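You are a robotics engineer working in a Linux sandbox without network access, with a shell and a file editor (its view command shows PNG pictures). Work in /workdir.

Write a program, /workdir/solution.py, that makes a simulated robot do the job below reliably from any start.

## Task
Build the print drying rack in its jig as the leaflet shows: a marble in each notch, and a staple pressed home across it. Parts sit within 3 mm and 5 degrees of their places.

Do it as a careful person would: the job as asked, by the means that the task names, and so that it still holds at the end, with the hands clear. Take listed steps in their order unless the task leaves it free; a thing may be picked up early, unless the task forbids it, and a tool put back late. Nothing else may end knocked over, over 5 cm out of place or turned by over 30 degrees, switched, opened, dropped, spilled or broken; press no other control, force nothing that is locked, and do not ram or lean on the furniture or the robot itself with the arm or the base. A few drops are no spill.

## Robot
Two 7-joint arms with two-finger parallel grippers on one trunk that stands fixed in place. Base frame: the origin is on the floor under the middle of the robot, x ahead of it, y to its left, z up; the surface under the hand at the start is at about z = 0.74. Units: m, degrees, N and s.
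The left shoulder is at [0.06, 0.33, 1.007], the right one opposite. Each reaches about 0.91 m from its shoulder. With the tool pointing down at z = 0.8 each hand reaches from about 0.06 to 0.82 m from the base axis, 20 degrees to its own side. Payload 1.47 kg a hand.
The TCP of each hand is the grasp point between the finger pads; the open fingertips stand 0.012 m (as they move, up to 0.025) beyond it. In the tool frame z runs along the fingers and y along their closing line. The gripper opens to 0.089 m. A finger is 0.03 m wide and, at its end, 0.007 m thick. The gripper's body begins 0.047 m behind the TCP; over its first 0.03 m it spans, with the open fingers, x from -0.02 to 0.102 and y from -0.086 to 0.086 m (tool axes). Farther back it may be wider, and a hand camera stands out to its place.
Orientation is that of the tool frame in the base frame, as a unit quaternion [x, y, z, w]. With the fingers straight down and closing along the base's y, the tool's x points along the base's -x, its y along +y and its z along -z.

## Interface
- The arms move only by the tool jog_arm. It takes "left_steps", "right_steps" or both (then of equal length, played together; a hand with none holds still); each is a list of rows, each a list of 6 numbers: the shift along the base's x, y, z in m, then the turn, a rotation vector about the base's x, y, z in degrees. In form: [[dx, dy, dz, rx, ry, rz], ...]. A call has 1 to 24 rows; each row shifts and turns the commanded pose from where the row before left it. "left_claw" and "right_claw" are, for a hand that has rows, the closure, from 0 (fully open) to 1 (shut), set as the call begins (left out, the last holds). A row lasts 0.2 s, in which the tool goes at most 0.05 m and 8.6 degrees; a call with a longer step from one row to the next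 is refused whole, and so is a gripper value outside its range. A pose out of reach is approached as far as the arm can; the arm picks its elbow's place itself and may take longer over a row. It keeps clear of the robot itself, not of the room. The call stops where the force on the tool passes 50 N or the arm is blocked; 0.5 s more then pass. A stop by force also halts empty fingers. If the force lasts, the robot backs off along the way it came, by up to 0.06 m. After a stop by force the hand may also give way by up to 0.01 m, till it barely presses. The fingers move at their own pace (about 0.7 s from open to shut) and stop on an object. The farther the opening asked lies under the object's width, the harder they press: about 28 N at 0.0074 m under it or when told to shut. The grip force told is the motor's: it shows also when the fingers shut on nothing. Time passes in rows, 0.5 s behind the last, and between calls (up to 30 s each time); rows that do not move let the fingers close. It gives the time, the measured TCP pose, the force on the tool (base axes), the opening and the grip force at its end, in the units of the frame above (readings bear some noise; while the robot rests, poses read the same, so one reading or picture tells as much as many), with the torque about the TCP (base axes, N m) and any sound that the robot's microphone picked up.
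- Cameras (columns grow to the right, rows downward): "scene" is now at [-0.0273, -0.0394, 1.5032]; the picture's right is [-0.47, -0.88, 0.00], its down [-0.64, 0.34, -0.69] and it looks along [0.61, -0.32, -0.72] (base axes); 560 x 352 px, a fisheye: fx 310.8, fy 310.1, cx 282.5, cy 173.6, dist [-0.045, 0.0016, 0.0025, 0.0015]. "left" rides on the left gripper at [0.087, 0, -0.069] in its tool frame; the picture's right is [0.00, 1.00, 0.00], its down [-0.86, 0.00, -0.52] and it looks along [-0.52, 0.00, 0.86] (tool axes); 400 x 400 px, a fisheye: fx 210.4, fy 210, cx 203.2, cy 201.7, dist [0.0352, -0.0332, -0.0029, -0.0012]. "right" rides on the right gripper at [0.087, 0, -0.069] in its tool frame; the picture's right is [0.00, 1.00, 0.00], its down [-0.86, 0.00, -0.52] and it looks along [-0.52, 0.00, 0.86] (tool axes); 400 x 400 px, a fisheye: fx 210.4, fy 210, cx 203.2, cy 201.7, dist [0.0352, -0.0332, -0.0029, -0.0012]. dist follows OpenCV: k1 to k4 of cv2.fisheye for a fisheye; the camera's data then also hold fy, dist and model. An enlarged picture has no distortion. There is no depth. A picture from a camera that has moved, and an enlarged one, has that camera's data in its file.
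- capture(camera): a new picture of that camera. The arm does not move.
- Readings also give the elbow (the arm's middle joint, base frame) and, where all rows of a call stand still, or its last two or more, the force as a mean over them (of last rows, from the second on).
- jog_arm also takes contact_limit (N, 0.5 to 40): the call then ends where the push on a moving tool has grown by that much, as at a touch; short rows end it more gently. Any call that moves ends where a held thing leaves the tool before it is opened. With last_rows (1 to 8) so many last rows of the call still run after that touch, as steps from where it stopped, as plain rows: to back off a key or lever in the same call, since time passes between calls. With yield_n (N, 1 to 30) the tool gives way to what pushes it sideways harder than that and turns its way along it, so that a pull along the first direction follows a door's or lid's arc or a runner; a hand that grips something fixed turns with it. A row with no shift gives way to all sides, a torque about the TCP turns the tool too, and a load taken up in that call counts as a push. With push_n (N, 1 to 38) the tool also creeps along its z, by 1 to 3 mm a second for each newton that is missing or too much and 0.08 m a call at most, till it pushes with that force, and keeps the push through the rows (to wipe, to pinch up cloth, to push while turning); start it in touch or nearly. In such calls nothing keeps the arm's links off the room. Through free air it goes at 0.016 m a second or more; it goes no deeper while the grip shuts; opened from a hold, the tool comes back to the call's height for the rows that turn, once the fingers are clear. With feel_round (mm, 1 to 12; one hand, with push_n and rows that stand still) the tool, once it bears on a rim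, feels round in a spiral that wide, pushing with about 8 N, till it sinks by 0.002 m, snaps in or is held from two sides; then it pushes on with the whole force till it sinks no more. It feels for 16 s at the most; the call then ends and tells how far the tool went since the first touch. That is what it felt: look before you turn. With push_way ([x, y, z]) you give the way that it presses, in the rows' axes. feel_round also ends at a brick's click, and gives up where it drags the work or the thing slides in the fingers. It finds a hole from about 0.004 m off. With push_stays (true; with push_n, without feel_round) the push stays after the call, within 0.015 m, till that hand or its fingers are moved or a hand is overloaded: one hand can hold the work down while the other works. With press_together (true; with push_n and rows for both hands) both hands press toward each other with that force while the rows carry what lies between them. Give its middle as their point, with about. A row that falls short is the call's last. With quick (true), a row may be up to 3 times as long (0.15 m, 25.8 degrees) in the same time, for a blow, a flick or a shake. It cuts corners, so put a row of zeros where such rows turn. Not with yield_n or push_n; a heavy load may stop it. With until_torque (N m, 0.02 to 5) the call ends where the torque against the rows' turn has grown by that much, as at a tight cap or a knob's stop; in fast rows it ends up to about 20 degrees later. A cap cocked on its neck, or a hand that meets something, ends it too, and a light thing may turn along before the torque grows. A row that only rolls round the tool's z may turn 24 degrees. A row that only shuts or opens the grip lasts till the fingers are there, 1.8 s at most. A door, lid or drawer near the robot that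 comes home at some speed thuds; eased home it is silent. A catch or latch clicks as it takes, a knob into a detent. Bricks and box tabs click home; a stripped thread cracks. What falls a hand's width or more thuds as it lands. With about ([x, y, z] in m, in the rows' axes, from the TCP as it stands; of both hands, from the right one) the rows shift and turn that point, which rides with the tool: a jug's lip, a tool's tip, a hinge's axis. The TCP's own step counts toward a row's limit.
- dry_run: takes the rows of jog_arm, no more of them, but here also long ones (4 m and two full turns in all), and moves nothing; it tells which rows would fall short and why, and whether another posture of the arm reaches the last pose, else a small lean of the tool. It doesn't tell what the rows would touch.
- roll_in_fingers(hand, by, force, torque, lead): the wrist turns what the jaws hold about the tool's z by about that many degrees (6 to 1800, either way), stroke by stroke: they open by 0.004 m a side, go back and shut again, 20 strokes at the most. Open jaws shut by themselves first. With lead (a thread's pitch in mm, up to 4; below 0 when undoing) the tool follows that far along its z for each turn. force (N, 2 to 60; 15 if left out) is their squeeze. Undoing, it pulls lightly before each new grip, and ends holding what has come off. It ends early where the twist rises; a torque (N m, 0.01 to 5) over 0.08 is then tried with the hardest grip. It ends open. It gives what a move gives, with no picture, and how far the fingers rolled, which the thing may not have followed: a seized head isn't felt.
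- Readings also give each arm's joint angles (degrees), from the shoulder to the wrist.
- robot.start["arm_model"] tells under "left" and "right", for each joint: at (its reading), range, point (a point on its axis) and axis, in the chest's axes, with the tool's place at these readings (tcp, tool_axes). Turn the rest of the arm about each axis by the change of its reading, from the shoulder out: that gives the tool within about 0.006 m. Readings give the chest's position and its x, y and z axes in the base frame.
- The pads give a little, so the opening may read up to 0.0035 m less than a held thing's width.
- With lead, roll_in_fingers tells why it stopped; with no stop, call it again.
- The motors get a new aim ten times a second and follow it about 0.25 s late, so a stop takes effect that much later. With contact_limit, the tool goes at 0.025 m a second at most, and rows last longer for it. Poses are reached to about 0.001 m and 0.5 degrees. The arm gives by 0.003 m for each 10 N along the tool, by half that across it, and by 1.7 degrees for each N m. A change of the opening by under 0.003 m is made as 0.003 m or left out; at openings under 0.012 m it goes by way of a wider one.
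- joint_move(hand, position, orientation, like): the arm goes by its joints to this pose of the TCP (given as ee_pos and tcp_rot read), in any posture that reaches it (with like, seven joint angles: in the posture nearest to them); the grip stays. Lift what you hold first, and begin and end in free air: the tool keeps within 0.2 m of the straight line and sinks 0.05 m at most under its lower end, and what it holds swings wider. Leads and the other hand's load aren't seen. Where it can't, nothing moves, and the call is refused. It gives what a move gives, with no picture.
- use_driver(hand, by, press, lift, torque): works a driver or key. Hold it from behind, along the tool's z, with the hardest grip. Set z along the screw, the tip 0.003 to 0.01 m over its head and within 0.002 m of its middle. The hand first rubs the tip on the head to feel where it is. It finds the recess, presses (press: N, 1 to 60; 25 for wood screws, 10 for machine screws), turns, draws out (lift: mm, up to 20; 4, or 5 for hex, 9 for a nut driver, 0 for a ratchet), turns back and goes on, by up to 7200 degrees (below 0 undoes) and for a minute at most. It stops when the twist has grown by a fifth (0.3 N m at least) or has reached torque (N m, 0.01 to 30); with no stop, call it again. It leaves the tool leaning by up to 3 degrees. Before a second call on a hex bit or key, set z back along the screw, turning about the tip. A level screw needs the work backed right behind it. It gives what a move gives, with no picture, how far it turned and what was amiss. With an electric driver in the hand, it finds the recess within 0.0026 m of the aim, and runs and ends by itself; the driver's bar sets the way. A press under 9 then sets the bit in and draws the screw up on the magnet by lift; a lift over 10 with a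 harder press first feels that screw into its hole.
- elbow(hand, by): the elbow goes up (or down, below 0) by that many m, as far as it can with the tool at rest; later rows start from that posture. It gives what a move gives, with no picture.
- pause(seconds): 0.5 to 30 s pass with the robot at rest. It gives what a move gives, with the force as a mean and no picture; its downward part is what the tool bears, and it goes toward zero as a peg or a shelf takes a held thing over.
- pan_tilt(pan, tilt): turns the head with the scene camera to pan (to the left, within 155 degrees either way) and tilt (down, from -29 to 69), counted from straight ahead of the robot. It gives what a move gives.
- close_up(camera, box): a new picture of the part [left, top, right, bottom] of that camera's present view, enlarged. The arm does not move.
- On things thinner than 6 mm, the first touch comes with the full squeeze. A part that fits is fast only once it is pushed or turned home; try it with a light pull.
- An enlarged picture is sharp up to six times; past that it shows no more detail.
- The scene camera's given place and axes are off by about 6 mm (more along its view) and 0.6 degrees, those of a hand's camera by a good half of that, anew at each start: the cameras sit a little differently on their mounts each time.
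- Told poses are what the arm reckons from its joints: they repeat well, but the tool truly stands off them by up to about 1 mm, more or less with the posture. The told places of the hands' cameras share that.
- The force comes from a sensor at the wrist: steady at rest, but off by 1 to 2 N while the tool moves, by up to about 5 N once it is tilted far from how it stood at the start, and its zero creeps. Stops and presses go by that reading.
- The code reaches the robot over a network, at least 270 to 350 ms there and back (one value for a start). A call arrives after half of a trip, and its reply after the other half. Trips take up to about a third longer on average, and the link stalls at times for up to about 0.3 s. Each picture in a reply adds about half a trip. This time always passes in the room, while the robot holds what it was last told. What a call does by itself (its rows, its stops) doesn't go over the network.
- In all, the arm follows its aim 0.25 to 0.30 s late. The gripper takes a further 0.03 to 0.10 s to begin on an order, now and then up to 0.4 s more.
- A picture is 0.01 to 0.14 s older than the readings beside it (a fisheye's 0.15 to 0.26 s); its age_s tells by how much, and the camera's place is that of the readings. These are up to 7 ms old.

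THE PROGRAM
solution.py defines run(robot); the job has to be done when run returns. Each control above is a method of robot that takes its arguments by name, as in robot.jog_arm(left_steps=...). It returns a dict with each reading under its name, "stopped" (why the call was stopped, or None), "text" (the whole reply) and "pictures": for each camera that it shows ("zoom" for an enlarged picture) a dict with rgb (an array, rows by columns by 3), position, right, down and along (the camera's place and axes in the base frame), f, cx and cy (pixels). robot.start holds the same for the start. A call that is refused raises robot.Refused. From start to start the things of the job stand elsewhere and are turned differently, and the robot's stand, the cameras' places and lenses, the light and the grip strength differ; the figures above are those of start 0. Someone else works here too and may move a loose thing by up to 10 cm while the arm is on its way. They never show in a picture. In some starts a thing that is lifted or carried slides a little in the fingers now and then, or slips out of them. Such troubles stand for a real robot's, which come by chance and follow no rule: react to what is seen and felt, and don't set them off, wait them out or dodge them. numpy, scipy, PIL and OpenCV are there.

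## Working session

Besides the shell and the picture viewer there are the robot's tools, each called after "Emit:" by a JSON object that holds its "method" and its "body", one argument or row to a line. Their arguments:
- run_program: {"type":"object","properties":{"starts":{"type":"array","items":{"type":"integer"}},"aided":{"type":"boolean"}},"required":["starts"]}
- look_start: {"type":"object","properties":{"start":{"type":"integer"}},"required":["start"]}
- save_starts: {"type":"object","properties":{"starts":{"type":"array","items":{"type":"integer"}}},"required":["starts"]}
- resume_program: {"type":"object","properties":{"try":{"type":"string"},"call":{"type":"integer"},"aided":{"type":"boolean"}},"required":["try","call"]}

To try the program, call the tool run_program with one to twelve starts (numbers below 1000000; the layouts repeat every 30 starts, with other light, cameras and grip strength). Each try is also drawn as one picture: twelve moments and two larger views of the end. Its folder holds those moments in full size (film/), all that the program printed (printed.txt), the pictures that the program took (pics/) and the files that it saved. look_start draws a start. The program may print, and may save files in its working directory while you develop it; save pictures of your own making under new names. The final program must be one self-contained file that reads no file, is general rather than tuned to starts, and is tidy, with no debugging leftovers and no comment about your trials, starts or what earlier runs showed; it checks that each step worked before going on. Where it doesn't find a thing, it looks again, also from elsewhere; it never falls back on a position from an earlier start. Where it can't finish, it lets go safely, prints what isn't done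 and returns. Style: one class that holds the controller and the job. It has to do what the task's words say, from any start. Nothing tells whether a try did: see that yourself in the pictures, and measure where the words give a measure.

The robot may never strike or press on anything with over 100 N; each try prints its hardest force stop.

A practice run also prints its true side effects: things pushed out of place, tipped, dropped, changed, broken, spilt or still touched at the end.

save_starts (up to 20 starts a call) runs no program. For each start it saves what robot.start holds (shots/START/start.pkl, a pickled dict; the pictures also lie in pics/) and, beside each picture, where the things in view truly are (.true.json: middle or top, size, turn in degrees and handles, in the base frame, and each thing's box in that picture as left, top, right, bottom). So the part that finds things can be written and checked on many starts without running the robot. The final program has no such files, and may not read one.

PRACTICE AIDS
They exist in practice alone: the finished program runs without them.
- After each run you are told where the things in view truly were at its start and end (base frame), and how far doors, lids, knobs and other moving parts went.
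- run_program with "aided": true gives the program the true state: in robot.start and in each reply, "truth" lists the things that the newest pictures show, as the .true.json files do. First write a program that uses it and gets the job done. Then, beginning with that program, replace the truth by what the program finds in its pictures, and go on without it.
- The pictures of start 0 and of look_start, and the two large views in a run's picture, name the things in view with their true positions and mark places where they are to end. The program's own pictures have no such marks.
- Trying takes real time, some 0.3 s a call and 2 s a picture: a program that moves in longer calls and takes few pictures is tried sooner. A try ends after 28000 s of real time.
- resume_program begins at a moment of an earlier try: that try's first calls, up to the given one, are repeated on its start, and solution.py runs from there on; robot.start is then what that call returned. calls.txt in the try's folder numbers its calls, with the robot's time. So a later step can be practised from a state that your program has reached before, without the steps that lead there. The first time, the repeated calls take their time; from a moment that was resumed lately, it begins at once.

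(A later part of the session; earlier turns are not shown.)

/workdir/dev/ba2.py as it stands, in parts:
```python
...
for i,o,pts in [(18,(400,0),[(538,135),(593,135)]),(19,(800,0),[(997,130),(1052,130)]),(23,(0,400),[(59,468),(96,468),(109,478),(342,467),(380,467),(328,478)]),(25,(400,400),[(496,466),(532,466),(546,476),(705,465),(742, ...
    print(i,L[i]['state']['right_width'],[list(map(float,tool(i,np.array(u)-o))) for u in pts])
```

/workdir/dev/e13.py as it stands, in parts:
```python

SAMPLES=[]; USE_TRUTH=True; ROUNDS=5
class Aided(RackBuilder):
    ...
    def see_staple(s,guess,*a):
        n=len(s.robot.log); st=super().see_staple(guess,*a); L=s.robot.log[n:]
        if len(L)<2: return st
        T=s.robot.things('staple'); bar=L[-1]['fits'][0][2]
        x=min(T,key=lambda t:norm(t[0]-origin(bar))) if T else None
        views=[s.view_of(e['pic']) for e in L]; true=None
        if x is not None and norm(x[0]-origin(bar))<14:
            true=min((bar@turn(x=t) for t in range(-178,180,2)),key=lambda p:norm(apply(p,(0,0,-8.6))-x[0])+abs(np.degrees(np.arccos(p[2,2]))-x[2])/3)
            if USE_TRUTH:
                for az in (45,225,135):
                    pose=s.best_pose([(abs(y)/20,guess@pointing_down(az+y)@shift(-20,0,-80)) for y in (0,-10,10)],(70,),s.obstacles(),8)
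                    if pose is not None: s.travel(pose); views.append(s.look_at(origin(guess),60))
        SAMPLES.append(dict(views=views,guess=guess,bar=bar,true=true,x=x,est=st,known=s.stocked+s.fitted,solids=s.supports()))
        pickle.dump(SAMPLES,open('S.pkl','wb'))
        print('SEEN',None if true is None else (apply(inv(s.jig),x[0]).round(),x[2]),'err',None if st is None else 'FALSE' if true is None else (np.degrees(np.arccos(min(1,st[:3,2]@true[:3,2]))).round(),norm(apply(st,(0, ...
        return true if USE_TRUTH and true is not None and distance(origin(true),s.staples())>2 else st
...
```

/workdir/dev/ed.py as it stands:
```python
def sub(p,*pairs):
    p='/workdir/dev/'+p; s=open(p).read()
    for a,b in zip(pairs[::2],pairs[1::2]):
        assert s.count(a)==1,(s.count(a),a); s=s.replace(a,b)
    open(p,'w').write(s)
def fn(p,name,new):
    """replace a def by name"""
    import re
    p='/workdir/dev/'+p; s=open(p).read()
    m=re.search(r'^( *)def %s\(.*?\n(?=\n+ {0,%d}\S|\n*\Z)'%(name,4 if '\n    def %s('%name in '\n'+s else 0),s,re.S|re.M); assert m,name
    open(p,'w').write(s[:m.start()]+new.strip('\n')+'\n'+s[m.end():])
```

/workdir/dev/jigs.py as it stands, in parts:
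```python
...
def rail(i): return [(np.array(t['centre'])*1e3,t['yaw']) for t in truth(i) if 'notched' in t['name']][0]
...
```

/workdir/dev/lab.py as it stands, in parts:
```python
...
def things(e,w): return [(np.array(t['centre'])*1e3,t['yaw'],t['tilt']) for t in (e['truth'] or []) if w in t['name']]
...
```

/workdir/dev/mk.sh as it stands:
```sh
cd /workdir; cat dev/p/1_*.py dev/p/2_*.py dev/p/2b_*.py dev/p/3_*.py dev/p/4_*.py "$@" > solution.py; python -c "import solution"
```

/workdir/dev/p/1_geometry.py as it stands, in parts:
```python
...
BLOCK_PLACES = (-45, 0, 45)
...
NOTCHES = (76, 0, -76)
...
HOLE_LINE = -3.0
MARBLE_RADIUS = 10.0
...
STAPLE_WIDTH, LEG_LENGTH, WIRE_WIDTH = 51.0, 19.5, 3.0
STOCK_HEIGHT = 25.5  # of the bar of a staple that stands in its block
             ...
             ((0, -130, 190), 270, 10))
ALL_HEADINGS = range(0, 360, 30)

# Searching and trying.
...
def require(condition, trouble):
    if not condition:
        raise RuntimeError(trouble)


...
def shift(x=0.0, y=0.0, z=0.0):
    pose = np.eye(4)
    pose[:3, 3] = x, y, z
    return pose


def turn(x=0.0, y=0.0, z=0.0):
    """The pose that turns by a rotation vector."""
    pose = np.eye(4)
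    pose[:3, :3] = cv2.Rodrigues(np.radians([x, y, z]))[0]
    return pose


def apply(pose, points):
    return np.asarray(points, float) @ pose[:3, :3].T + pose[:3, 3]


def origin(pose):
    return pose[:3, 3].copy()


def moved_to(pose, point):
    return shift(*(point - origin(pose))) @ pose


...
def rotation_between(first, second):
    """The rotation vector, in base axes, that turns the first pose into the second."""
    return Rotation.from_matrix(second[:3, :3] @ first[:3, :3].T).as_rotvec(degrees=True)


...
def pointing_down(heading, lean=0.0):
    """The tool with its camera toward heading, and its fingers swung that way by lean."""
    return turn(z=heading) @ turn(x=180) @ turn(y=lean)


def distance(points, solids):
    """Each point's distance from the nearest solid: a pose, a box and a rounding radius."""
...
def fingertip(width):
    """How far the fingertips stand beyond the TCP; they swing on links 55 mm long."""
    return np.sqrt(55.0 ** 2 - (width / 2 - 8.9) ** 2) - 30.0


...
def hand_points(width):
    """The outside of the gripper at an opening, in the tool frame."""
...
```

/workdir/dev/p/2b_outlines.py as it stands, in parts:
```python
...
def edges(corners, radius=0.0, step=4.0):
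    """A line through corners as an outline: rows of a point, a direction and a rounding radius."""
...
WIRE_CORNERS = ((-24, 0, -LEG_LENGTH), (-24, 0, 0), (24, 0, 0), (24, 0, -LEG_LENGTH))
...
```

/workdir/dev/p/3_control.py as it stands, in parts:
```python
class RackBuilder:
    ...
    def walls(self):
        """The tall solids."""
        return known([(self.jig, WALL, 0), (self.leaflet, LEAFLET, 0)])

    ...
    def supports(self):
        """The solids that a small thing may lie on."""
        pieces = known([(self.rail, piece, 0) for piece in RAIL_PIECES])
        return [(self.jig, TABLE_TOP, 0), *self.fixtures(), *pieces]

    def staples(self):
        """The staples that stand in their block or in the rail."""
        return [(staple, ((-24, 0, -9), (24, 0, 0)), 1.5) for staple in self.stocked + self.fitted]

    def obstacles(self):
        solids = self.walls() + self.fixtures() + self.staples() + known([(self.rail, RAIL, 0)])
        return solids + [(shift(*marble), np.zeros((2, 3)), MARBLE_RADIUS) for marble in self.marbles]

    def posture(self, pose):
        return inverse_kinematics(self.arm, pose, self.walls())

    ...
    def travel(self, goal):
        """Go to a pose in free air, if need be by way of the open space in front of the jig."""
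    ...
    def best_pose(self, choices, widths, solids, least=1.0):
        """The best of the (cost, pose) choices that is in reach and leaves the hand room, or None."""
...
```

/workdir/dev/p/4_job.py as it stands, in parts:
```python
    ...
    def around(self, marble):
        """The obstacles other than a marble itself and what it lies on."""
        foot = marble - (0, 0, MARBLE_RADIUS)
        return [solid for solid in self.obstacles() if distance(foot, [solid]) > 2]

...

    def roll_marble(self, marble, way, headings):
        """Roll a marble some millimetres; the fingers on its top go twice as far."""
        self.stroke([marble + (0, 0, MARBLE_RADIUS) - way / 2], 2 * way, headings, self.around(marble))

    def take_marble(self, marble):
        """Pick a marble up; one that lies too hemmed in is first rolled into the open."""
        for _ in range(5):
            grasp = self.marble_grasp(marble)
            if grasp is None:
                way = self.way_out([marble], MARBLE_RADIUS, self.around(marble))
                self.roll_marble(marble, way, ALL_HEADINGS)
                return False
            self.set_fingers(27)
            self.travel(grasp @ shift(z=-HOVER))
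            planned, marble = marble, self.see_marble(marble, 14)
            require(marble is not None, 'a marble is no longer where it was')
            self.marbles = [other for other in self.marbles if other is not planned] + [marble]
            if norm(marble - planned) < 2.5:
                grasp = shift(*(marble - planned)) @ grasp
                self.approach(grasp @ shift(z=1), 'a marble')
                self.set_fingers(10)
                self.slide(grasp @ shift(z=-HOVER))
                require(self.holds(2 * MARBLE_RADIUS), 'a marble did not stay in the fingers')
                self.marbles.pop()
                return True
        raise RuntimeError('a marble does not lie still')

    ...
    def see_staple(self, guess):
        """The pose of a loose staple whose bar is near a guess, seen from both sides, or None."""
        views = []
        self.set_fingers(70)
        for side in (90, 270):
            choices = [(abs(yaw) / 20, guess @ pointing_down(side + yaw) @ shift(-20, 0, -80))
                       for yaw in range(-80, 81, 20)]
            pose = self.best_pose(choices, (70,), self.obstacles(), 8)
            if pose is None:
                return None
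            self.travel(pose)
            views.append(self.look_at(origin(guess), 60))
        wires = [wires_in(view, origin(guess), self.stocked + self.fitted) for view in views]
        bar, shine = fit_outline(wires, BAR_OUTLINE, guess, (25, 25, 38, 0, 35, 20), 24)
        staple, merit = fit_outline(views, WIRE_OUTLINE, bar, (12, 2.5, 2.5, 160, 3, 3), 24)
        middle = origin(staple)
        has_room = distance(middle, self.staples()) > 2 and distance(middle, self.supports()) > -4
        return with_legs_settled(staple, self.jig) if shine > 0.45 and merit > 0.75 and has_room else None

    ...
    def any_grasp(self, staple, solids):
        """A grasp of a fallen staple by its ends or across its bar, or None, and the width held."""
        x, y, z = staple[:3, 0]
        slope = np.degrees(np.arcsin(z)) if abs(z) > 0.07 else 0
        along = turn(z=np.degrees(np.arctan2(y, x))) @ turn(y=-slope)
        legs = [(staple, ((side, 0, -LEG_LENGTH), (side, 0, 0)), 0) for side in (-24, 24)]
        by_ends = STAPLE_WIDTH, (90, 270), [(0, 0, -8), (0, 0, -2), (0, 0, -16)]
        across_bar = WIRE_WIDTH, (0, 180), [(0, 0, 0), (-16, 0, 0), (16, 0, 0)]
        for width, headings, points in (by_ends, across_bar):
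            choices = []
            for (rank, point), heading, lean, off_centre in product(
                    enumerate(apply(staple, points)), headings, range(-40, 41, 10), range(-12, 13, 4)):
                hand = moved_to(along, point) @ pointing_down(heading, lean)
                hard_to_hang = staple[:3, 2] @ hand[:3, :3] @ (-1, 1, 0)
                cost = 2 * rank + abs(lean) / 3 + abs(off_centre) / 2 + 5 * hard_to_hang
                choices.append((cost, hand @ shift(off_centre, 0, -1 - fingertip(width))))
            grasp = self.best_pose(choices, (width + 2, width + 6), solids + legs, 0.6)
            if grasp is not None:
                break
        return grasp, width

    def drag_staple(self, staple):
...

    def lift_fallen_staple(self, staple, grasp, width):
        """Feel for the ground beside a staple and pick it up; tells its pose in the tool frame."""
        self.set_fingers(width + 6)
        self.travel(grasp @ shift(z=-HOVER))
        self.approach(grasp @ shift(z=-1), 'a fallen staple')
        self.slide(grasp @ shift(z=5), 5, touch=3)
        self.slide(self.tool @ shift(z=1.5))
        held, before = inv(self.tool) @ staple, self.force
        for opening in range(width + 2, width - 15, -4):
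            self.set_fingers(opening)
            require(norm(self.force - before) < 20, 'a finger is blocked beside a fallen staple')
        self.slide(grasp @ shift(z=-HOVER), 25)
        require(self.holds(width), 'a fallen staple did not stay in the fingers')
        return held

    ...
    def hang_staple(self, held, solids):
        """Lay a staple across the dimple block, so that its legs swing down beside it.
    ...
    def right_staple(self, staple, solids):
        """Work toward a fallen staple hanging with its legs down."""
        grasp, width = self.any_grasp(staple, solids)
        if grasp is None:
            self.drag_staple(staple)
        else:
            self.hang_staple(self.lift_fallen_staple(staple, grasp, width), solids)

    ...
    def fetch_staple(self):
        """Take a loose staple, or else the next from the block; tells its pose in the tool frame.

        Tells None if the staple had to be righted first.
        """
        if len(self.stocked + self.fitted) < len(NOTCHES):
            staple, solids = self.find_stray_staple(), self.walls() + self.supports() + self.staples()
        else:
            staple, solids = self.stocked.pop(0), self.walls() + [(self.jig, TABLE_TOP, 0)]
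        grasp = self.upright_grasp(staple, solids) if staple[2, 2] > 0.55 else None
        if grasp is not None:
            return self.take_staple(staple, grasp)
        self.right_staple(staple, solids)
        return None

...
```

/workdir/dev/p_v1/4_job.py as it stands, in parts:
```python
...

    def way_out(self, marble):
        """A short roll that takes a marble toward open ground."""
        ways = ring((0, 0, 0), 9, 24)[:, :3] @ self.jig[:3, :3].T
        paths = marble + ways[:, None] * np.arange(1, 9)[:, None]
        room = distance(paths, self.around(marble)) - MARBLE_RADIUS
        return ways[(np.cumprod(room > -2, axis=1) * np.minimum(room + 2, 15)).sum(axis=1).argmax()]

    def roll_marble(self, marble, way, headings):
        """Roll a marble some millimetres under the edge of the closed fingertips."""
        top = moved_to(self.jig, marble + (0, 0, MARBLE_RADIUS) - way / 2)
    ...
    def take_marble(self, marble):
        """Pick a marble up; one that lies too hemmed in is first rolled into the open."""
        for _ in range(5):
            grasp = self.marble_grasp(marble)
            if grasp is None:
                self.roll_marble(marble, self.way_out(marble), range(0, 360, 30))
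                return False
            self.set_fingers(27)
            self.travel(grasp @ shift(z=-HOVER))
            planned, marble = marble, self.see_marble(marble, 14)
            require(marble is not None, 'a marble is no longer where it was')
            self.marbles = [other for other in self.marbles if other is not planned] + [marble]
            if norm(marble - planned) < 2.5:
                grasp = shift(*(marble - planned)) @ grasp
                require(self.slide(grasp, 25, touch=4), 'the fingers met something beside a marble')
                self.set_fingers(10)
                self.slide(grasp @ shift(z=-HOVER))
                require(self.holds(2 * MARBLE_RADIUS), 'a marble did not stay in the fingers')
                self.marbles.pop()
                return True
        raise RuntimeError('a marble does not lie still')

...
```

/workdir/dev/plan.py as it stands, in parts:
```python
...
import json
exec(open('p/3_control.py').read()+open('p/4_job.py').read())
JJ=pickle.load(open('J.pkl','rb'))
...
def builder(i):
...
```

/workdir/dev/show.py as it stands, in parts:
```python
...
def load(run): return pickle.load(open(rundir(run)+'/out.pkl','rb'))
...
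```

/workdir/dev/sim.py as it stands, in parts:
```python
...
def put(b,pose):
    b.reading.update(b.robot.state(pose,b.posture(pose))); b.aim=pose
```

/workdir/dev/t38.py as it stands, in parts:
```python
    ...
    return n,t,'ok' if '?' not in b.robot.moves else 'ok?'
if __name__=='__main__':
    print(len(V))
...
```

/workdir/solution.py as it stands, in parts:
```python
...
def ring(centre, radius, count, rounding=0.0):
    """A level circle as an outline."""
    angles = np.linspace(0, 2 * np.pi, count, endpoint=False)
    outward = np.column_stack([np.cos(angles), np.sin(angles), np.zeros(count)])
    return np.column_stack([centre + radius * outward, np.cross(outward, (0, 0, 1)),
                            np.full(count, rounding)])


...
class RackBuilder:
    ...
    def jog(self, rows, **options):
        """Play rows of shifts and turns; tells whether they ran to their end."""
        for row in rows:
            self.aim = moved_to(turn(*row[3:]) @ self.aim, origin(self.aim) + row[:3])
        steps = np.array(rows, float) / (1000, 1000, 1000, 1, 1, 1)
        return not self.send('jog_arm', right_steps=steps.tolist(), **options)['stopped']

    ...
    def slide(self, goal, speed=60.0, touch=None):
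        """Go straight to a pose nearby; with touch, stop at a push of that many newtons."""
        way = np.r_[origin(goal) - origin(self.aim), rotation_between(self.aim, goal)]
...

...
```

```bash
cd /workdir/dev; python - <<'E'
from ed import *
sub('p/4_job.py','(12, 2.5, 2.5, 160, 3, 3)','(12, 1, 1, 160, 3, 3)','merit > 0.75 and has_room','merit > 0.66 and has_room')
E
cat > t47.py <<'E'
from lab import *
V=pickle.load(open('V.pkl','rb'))
for d in sorted(glob.glob('../runs/0*')):
    if not os.path.exists(d+'/log.txt') or 'drag_staple' not in open(d+'/log.txt').read(): continue
    C=pickle.load(open(d+'/calls.pkl','rb')); jig=V[int(d.split('start')[1].split('_')[0])%30]['jig']; print(d[8:])
    i=0
    while i<len(C):
        if 'drag_staple' in C[i]['who']:
            j=i
            while j<len(C) and 'drag_staple' in C[j]['who']: j+=1
            low=min(C[i:j],key=lambda c:c['state']['right_ee_pos'][2]); p=np.array(low['state']['right_ee_pos'])*1e3
            def near(cs):
                for c in cs:
                    T=[t for t in things(c,'staple') if norm(t[0]-p)<70 and t[2]>50] if c['truth'] else []
                    if T: return apply(inv(jig),T[0][0]).round(),T[0][1],T[0][2]
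            print('  ',C[i]['n'],j-i,near(C[i::-1]),'->',near(C[j:]),[np.round(c['state']['right_wrist_force'][2],1).item() for c in C[i:j]][-5:])
            i=j
        i+=1
E
python t47.py; grep -n "drag_staple" ../runs/038_start295/log.txt | sed 's/fit_staple>fit_staple>fetch_staple>right_staple>//' | cut -c1-150 | head -14
```

```text
038_start295
   186 4 (array([-151.,  -28.,    1.]), -167.0, 90) -> (array([-151.,  -28.,    1.]), -167.0, 90) [0.1, 0.0, -0.1, 0.1]
   222 7 (array([-151.,  -28.,    1.]), -167.0, 90) -> (array([-152.,  -27.,    1.]), -167.0, 90) [0.1, 0.1, 1.7, 0.0, 0.1]
   261 4 (array([-152.,  -27.,    1.]), -167.0, 90) -> (array([-152.,  -27.,    1.]), -167.0, 90) [-0.1, 0.0, 0.1, 0.7]
   301 7 (array([-152.,  -27.,    1.]), -167.0, 90) -> (array([-152.,  -27.,    1.]), -167.0, 90) [0.0, 0.0, 1.5, -0.1, -0.1]
   393 7 (array([-152.,  -27.,    1.]), -167.0, 90) -> (array([-152.,  -26.,    1.]), -167.0, 90) [-0.1, -0.1, 1.4, -0.1, -0.2]
   464 4 (array([-152.,  -26.,    1.]), -167.0, 90) -> (array([-152.,  -26.,    1.]), -167.0, 90) [-0.3, 0.1, -0.2, -0.2]
   504 4 (array([-152.,  -26.,    1.]), -167.0, 90) -> (array([-152.,  -26.,    1.]), -167.0, 90) [-0.3, -0.2, -0.2, -0.1]
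   576 4 (array([-152.,  -26.,    1.]), -167.0, 90) -> (array([-152.,  -26.,    1.]), -167.0, 90) [-0.5, -0.4, -0.3, -0.2]
385:#186 t349.1 drag_staple>stroke>set_fingers [ 482.2 -142.6  840.8] F [ 0.  -0.1  0.1] w 0.0 21.1 
386:#187 t351.0 drag_staple>stroke>travel>swing [ 474.8 -159.6  808.8] F [ 0.6 -0.4  0. ] w 0.0 21.5 
387:#188 t353.7 drag_staple>stroke>slide [ 474.9 -160.5  777.9] F [ 0.5 -0.6 -0.1] w 0.0 21.3 
388:#189 t356.8 drag_staple>stroke>slide [ 474.8 -160.   770.2] F [ 0.4 -0.5  0.1] w 0.0 21.0 
447:#222 t418.6 drag_staple>stroke>set_fingers [ 506.8 -166.6  840.4] F [0.1 0.1 0. ] w 0.0 20.2 
448:#223 t422.7 drag_staple>stroke>travel>swing [ 475.  -160.   809.1] F [ 0.8 -0.5  0.1] w 0.0 20.9 
449:#224 t425.4 drag_staple>stroke>slide [ 475.1 -160.3  778. ] F [ 0.6 -0.4  0.1] w 0.0 21.0 
450:#225 t428.6 drag_staple>stroke>slide [ 475.5 -160.5  770.4] F [ 0.5 -0.3  0.1] w 0.0 21.0 STOP stopped in row 11 (right hand): the force on the to
451:#226 t429.9 drag_staple>stroke [ 475.5 -160.5  769.9] F [-0.1 -0.4  1.7] w 0.0 20.9 
452:#227 t435.2 drag_staple>stroke [ 458.6 -166.   769.4] F [ 0.7 -0.4  0. ] w 0.0 21.2 
453:#228 t439.3 drag_staple>stroke [ 458.2 -165.9  810.8] F [ 0.7 -0.8  0.1] w 0.0 20.9 
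511:#261 t495.4 drag_staple>stroke>set_fingers [ 476.6 -144.7  840.9] F [ 0.   0.1 -0.1] w 0.0 20.2 
512:#262 t497.3 drag_staple>stroke>travel>swing [ 476.  -159.3  809.2] F [ 0.5 -0.3  0. ] w 0.0 20.3 
513:#263 t500.0 drag_staple>stroke>slide [ 476.4 -159.4  778.2] F [ 0.5 -0.4  0.1] w 0.0 20.9 
```

```bash
cd /workdir/dev; python - <<'E'
from ed import *
sub('p/4_job.py','''            choices = []
            for (rank, point), heading, lean, off_centre in product(
                    enumerate(apply(staple, points)), headings,''','''            choices, points = [], apply(staple, points)
            points[:, 2] += np.clip(WIRE_WIDTH / 2 - distance(points, solids), 0, 3)
            for (rank, point), heading, lean, off_centre in product(
                    enumerate(points), headings,''')
E
cat > t48.py <<'E'
from t38 import *
class A(RackBuilder):
    def holds(s,w): return True
    def set_fingers(s,w): s.reading['right_width']=max(w,s.held_w)/1e3
    held_w=0
def case(k):
    rng=np.random.default_rng(k); n=list(V)[k%30]; b=builder(n,V[n],A); c=rng.integers(3)
    b.fitted=[b.rail@shift(x,HOLE_LINE,1.5) for x in NOTCHES[:c]]; b.stocked=[b.staple_block@shift(0,y,STOCK_HEIGHT) for y in BLOCK_PLACES[c+1:]]
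    where=('block','mat','mat','rail','plate')[rng.integers(5)]
    while 1:
        if where=='block': g=b.staple_block@shift(rng.uniform(-20,20),rng.uniform(-55,55),19.5)
        elif where=='mat': g=b.jig@shift(rng.uniform(-270,100),rng.uniform(-130,80),1.5)
        elif where=='plate': g=b.jig@shift(rng.uniform(-90,90),rng.choice([-1,1])*rng.uniform(35,47),10.5)
        else: g=b.rail@shift(rng.uniform(-105,60),rng.uniform(-10,15),1.5)
        g=g@turn(z=rng.uniform(0,360))@shift(0,-6); st=g@turn(x=90)
        if distance(apply(st,edges(WIRE_CORNERS,step=4)[:,:3]),b.supports()+b.staples()+b.walls()).min()>1.3: break
    put(b,b.jig@shift(10,-20,230)@pointing_down(285,3) if b.posture(b.jig@shift(10,-20,230)@pointing_down(285,3)) is not None else b.jig@shift(0,-130,190)@pointing_down(270,10))
    return b,where,g,st
def one(k):
    b,where,g,st=case(k); stage='see'
    try:
        b.set_fingers(70)
        for side in (90,270):
            pose=b.best_pose([(abs(y)/20,g@pointing_down(side+y)@shift(-20,0,-80)) for y in range(-80,81,20)],(70,),b.obstacles(),8)
            require(pose is not None,'no view'); b.travel(pose)
        solids=b.walls()+b.supports()+b.staples(); stage='grasp'
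        grasp,w=b.any_grasp(st,solids); require(grasp is not None,'drag'); b.held_w=w; stage='lift'
        held=b.lift_fallen_staple(st,grasp,w); held=inv(grasp)@st; stage='hang'
        b.hang_staple(held,solids); r=f'hung {w}' if norm(origin(b.laid_down[0])-origin(b.dimple_block))<40 else f'laid on ground {w}'
    except RuntimeError as e: r=stage+': '+str(e)
    l=inv(b.jig)@g
    return k,(where,*origin(l)[:2].round().astype(int).tolist(),round(rotation_between(np.eye(4),l)[2])),r+('?' if '?' in b.robot.moves else '')
if __name__=='__main__':
    C=collections.defaultdict(list)
    for k,w,r in Pool(2).map(one,range(int(sys.argv[1]),int(sys.argv[2])),1): C[r].append((k,*w))
    for k in C: print(k,len(C[k]),C[k] if k!='hung 51.0' else '')
E
sed -i 's/for opening in range(width + 2, width - 15, -4)/for opening in width + np.arange(2, -15, -4)/' p/4_job.py
time OMP_NUM_THREADS=1 OPENBLAS_NUM_THREADS=1 timeout 550 python t48.py 0 150
```

```text
hung 51.0 141 
laid on ground 3.0 1 [(8, 'mat', -131, -102, 172)]
hang: the arm has no clear way 1 [(17, 'plate', 63, -41, -156)]
hung 3.0 5 [(58, 'mat', 61, -81, 75), (67, 'mat', -142, -117, -32), (78, 'mat', 39, -77, -103), (99, 'mat', 80, -76, 111), (149, 'block', -214, -71, -94)]
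see: no view 2 [(61, 'mat', -110, 73, -1), (125, 'plate', 26, 51, 178)]
real	1m18.918s
user	2m28.867s
sys	0m0.140s
```

```bash
cd /workdir/dev; cat > t49.py <<'E'
from t38 import *
S=pickle.load(open('../runs/038_start295/S.pkl','rb')); v=pickle.load(open('../runs/038_start295/out.pkl','rb'))[-1]['vars']
s=S[1]; b=builder(295%30,v); b.stocked=s['known']; st=s['true']; st=shift(*(s['x'][0]+(0,0,1)-apply(st,(0,0,-8.6))))@st
J=inv(b.jig); print(apply(J@st,WIRE_CORNERS),origin(J@b.staple_block),rotation_between(b.jig,b.staple_block))
C=pickle.load(open('../runs/038_start295/calls.pkl','rb'))
for n in (189,225,227):
    b.reading.update(C[n-1]['state']); print(n,apply(J@b.tool,[(x,y,fingertip(0)) for x in (-15,15) for y in (-7,7)]).ravel())
W=edges(WIRE_CORNERS,step=4); wire=apply(st,W[:,:3]); dirs=W[:,3:6]@st[:3,:3].T
beside=b.obstacles(); body=hand_points(0); share=np.where(body[:,2]<-20,.5,1)
for p,d in zip(wire,dirs):
    best=[]
    for h in range(0,360,15):
        for lean in (30,-25,45,15,-15):
            pose=moved_to(b.jig,p+(0,0,1.5))@pointing_down(h,lean)@shift(15*np.sign(lean),0,-fingertip(0))
            best.append(((distance(apply(pose,body),beside)*share).min().round(1).item(),h,lean,round(float(abs(pose[:3,1]@d)),1)))
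    print(apply(J,p),max(best),max(x for x in best if x[3]<.7))
E
python t49.py; cat e11.py | head -30; grep -n "^18[0-9]\|^17[5-9]" ../runs/038_start295/calls.txt | head -20; sed -n 375,386p ../runs/038_start295/log.txt | cut -c1-200
```

```text
[[-143.8   -3.5   -0.6]
 [-163.    -7.3   -0.6]
 [-153.6  -54.1    4.8]
 [-134.5  -50.3    4.8]] [-199.1  -40.7    0. ] [ 0.   0.  -0.1]
189 [-152.2  -83.1   13.7 -138.2  -83.2   13.6 -152.1  -55.9    1.  -138.1  -56.     0.9]
225 [-151.5  -82.4   13.8 -137.5  -82.4   13.8 -151.6  -55.1    1.2 -137.6  -55.1    1.2]
227 [-146.1  -99.3   12.8 -132.1  -99.3   12.7 -146.2  -72.1    0.2 -132.2  -72.     0.2]
[-145.8   -3.9   -0.6] (-2.5, 180, 30, 0.2) (-2.5, 180, 30, 0.2)
[-149.6   -4.6   -0.6] (-1.5, 0, 45, 0.2) (-1.5, 0, 45, 0.2)
[-153.4   -5.4   -0.6] (0.3, 0, 45, 0.2) (0.3, 0, 45, 0.2)
[-157.2   -6.2   -0.6] (-1.7, 225, -25, 0.6) (-1.7, 225, -25, 0.6)
[-161.1   -6.9   -0.6] (-1.7, 180, -25, 0.2) (-1.7, 180, -25, 0.2)
[-162.6   -9.3   -0.4] (-1.7, 180, -25, 1.0) (-4.3, 270, 30, 0.2)
[-161.8  -13.2    0.1] (-1.0, 180, -25, 1.0) (-3.9, 270, 30, 0.2)
[-161.   -17.1    0.5] (-0.7, 180, -25, 1.0) (-3.4, 285, 30, 0.1)
[-160.2  -21.     1. ] (-0.8, 0, 30, 1.0) (-2.7, 315, 15, 0.6)
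[-159.5  -24.9    1.4] (-1.0, 0, 30, 1.0) (-1.9, 315, 15, 0.6)
[-158.7  -28.8    1.9] (-1.5, 315, 15, 0.6) (-1.5, 315, 15, 0.6)
[-157.9  -32.7    2.3] (-0.9, 330, 30, 0.7) (-1.3, 315, 15, 0.6)
[-157.1  -36.6    2.8] (0.2, 330, 30, 0.7) (-0.9, 315, 15, 0.6)
[-156.3  -40.5    3.2] (1.0, 330, 30, 0.7) (-0.3, 135, -25, 0.6)
[-155.6  -44.4    3.7] (1.8, 345, 30, 0.9) (0.5, 135, -25, 0.6)
[-154.8  -48.3    4.1] (1.7, 345, 30, 0.9) (0.4, 315, 30, 0.6)
[-154.   -52.1    4.5] (2.6, 0, 30, 1.0) (2.3, 315, 15, 0.6)
[-151.7  -53.7    4.8] (2.4, 0, 45, 0.2) (2.4, 0, 45, 0.2)
[-147.9  -53.     4.8] (3.9, 255, 30, 0.9) (2.9, 225, 45, 0.6)
[-144.   -52.2    4.8] (3.3, 270, 15, 1.0) (0.8, 225, 30, 0.6)
[-140.2  -51.4    4.8] (2.6, 270, 15, 1.0) (0.2, 225, 30, 0.6)
[-136.4  -50.7    4.8] (2.0, 270, 15, 1.0) (-2.3, 225, 45, 0.6)


class Aided(RackBuilder):
    def way_is_clear(s, goal):
        ok = super().way_is_clear(goal)
        if not ok:
            start, solids = np.array(s.reading['right_joint angles']), s.obstacles()
            body, G = np.vstack([hand_points(round(s.width)), s.load]), []
            for joints in np.linspace(start, goal, 10):
                tool, points, axes = forward_kinematics(s.arm, joints); placed = apply(tool, body)
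                G.append((distance(placed, solids).min(), placed[:, 2].min() - TABLE - 15, arm_gaps(points, axes, solids).min()))
            print('  BLOCKED', start, goal, origin(tool), tool[:3, 2], '\n', np.array(G).T)
        return ok
175:175 318.8 s jog_arm
176:176 321.5 s joint_move
177:177 321.9 s close_up
178:178 326.9 s joint_move
179:179 327.2 s close_up
180:180 337.1 s joint_move
181:181 337.4 s close_up
182:182 342.4 s joint_move
183:183 342.8 s close_up
184:184 346.0 s joint_move
185:185 346.3 s close_up
186:186 349.1 s jog_arm
187:187 351.0 s joint_move
188:188 353.7 s jog_arm
189:189 356.8 s jog_arm
#179 pic20 fit_staple>fit_staple>fetch_staple>find_stray_staple>see_staple>see_staple>look_at
  FIT see_staple 28 0.5 [ -2.4  -7.4 -19.1] [-0.1 -6.4 -1.3] at [ 499.7 -145.7  741.8]
  FIT see_staple 72 0.87 [-3.7  1.6  0.6] [100.7   4.8  -0.5] at [ 503.7 -146.5  742. ]
#180 t337.1 fit_staple>fit_staple>fetch_staple>find_stray_staple>see_staple>travel>swing [ 509.7 -136.3  841. ] F [ 0.1 -0.1 -0.1] w 70.0 0.1 
#181 pic21 fit_staple>fit_staple>fetch_staple>find_stray_staple>see_staple>look_at
#182 t342.4 fit_staple>fit_staple>fetch_staple>find_stray_staple>see_staple>travel>swing [ 488.7 -170.5  840.7] F [0.  0.1 0. ] w 70.0 0.1 
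#183 pic22 fit_staple>fit_staple>fetch_staple>find_stray_staple>see_staple>look_at
#184 t346.0 fit_staple>fit_staple>fetch_staple>find_stray_staple>see_staple>travel>swing [ 482.2 -142.6  840.9] F [-0.1 -0.1  0. ] w 70.0 0.0 
#185 pic23 fit_staple>fit_staple>fetch_staple>find_stray_staple>see_staple>look_at
SEEN (array([-150.,  -29.,    1.]), 90) err (np.float64(11.0), np.float64(1.9))
#186 t349.1 fit_staple>fit_staple>fetch_staple>right_staple>drag_staple>stroke>set_fingers [ 482.2 -142.6  840.8] F [ 0.  -0.1  0.1] w 0.0 21.1 
#187 t351.0 fit_staple>fit_staple>fetch_staple>right_staple>drag_staple>stroke>travel>swing [ 474.8 -159.6  808.8] F [ 0.6 -0.4  0. ] w 0.0 21.5 
```

```bash
cd /workdir/dev; cat > /tmp/e.py <<'E'
import sys,re; sys.path.insert(0,'/workdir/dev')
from ed import *
P='p/4_job.py'
fn(P,'drag_staple','@@'); fn(P,'stroke','@@'); fn(P,'right_staple','@@')
s=open(P).read().replace('@@\n\n',''); assert '@@' not in s; open(P,'w').write(s)
fn(P,'way_out','''
    def way_out(self, marble):
        """A short way that takes a marble toward open ground."""
        ways = ring((0, 0, 0), 9, 24)[:, :3] @ self.jig[:3, :3].T
        paths = marble + ways[:, None] * np.arange(1, 9)[:, None]
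        room = distance(paths, self.around(marble)) - MARBLE_RADIUS
        openness = np.cumprod(room > -2, axis=1) * np.minimum(room + 2, 15)
        return ways[openness.sum(axis=1).argmax()]
''')
fn(P,'roll_marble','''
    def roll_marble(self, marble, way, headings):
        """Roll a marble some millimetres under the closed fingertips, which go twice as far."""
        top = moved_to(self.jig, marble + (0, 0, MARBLE_RADIUS) - way / 2)
        choices = [(lean > 30, top @ pointing_down(heading, lean) @ shift(edge, 0, -fingertip(0)))
                   for heading, (lean, edge) in product(headings, ((30, 15), (-25, -15), (45, 15)))]
        pose = self.best_pose(choices, (0,), self.around(marble), 4)
        require(pose is not None, 'the fingers cannot get at a marble')
        self.set_fingers(0)
        self.travel(shift(z=35) @ pose)
        require(self.slide(shift(z=4) @ pose, 20, touch=3), 'the fingers met something too soon')
        require(not self.slide(shift(z=-4) @ pose, 4, touch=1.5), 'the fingers felt no marble')
        self.jog([(0, 0, -1, 0, 0, 0), np.zeros(6)])
        count = int(2 * norm(way)) + 1
        self.jog([np.r_[2 * way / count, 0, 0, 0]] * count + [np.zeros(6)] * 3)
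        self.jog([(0, 0, 0.5, 0, 0, 0)] * 10 + [(0, 0, 6, 0, 0, 0)] * 6)
''')
sub(P,'''                way = self.way_out([marble], MARBLE_RADIUS, self.around(marble))
                self.roll_marble(marble, way, ALL_HEADINGS)
''','''                self.roll_marble(marble, self.way_out(marble), range(0, 360, 30))
''')
sub('p/1_geometry.py','ALL_HEADINGS = range(0, 360, 30)\n','')
sub(P,'''across its bar, or None, and the width held."""''','''across its bar, and the width that it holds."""''',
'''            if grasp is not None:
                break
        return grasp, width
''','''            if grasp is not None:
                return grasp, width
        raise RuntimeError('the fingers cannot get at a fallen staple')
''',
'''    def lift_fallen_staple(self, staple, grasp, width):
        """Feel for the ground beside a staple and pick it up; tells its pose in the tool frame."""
''','''    def lift_fallen_staple(self, staple, solids):
        """Feel for the ground beside a staple and pick it up; tells its pose in the tool frame."""
        grasp, width = self.any_grasp(staple, solids)
''',
'''        self.right_staple(staple, solids)
''','''        self.hang_staple(self.lift_fallen_staple(staple, solids), solids)
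''',
'Tells None if the staple had to be righted first.','Tells None if the staple lay flat and had to be hung up first.')
E
python /tmp/e.py; sed -i 's/USE_TRUTH=True/USE_TRUTH=False/' e13.py; sed -i "s/        pickle.dump(SAMPLES,open('S.pkl','wb'))/        pickle.dump(SAMPLES[:30],open('S.pkl','wb'))/" e13.py; bash mk.sh dev/e13.py dev/rec.py; python -m pyflakes ../solution.py 2>&1 | head; sed -n '/def fetch_staple/,/def aim_staple/p' p/4_job.py
```

```text
python3.13: No module named pyflakes
    def fetch_staple(self):
        """Take a loose staple, or else the next from the block; tells its pose in the tool frame.

        Tells None if the staple lay flat and had to be hung up first.
        """
        if len(self.stocked + self.fitted) < len(NOTCHES):
            staple, solids = self.find_stray_staple(), self.walls() + self.supports() + self.staples()
        else:
            staple, solids = self.stocked.pop(0), self.walls() + [(self.jig, TABLE_TOP, 0)]
        grasp = self.upright_grasp(staple, solids) if staple[2, 2] > 0.55 else None
        if grasp is not None:
            return self.take_staple(staple, grasp)
        self.hang_staple(self.lift_fallen_staple(staple, solids), solids)
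        return None

    def aim_staple(self, holes, held):
```

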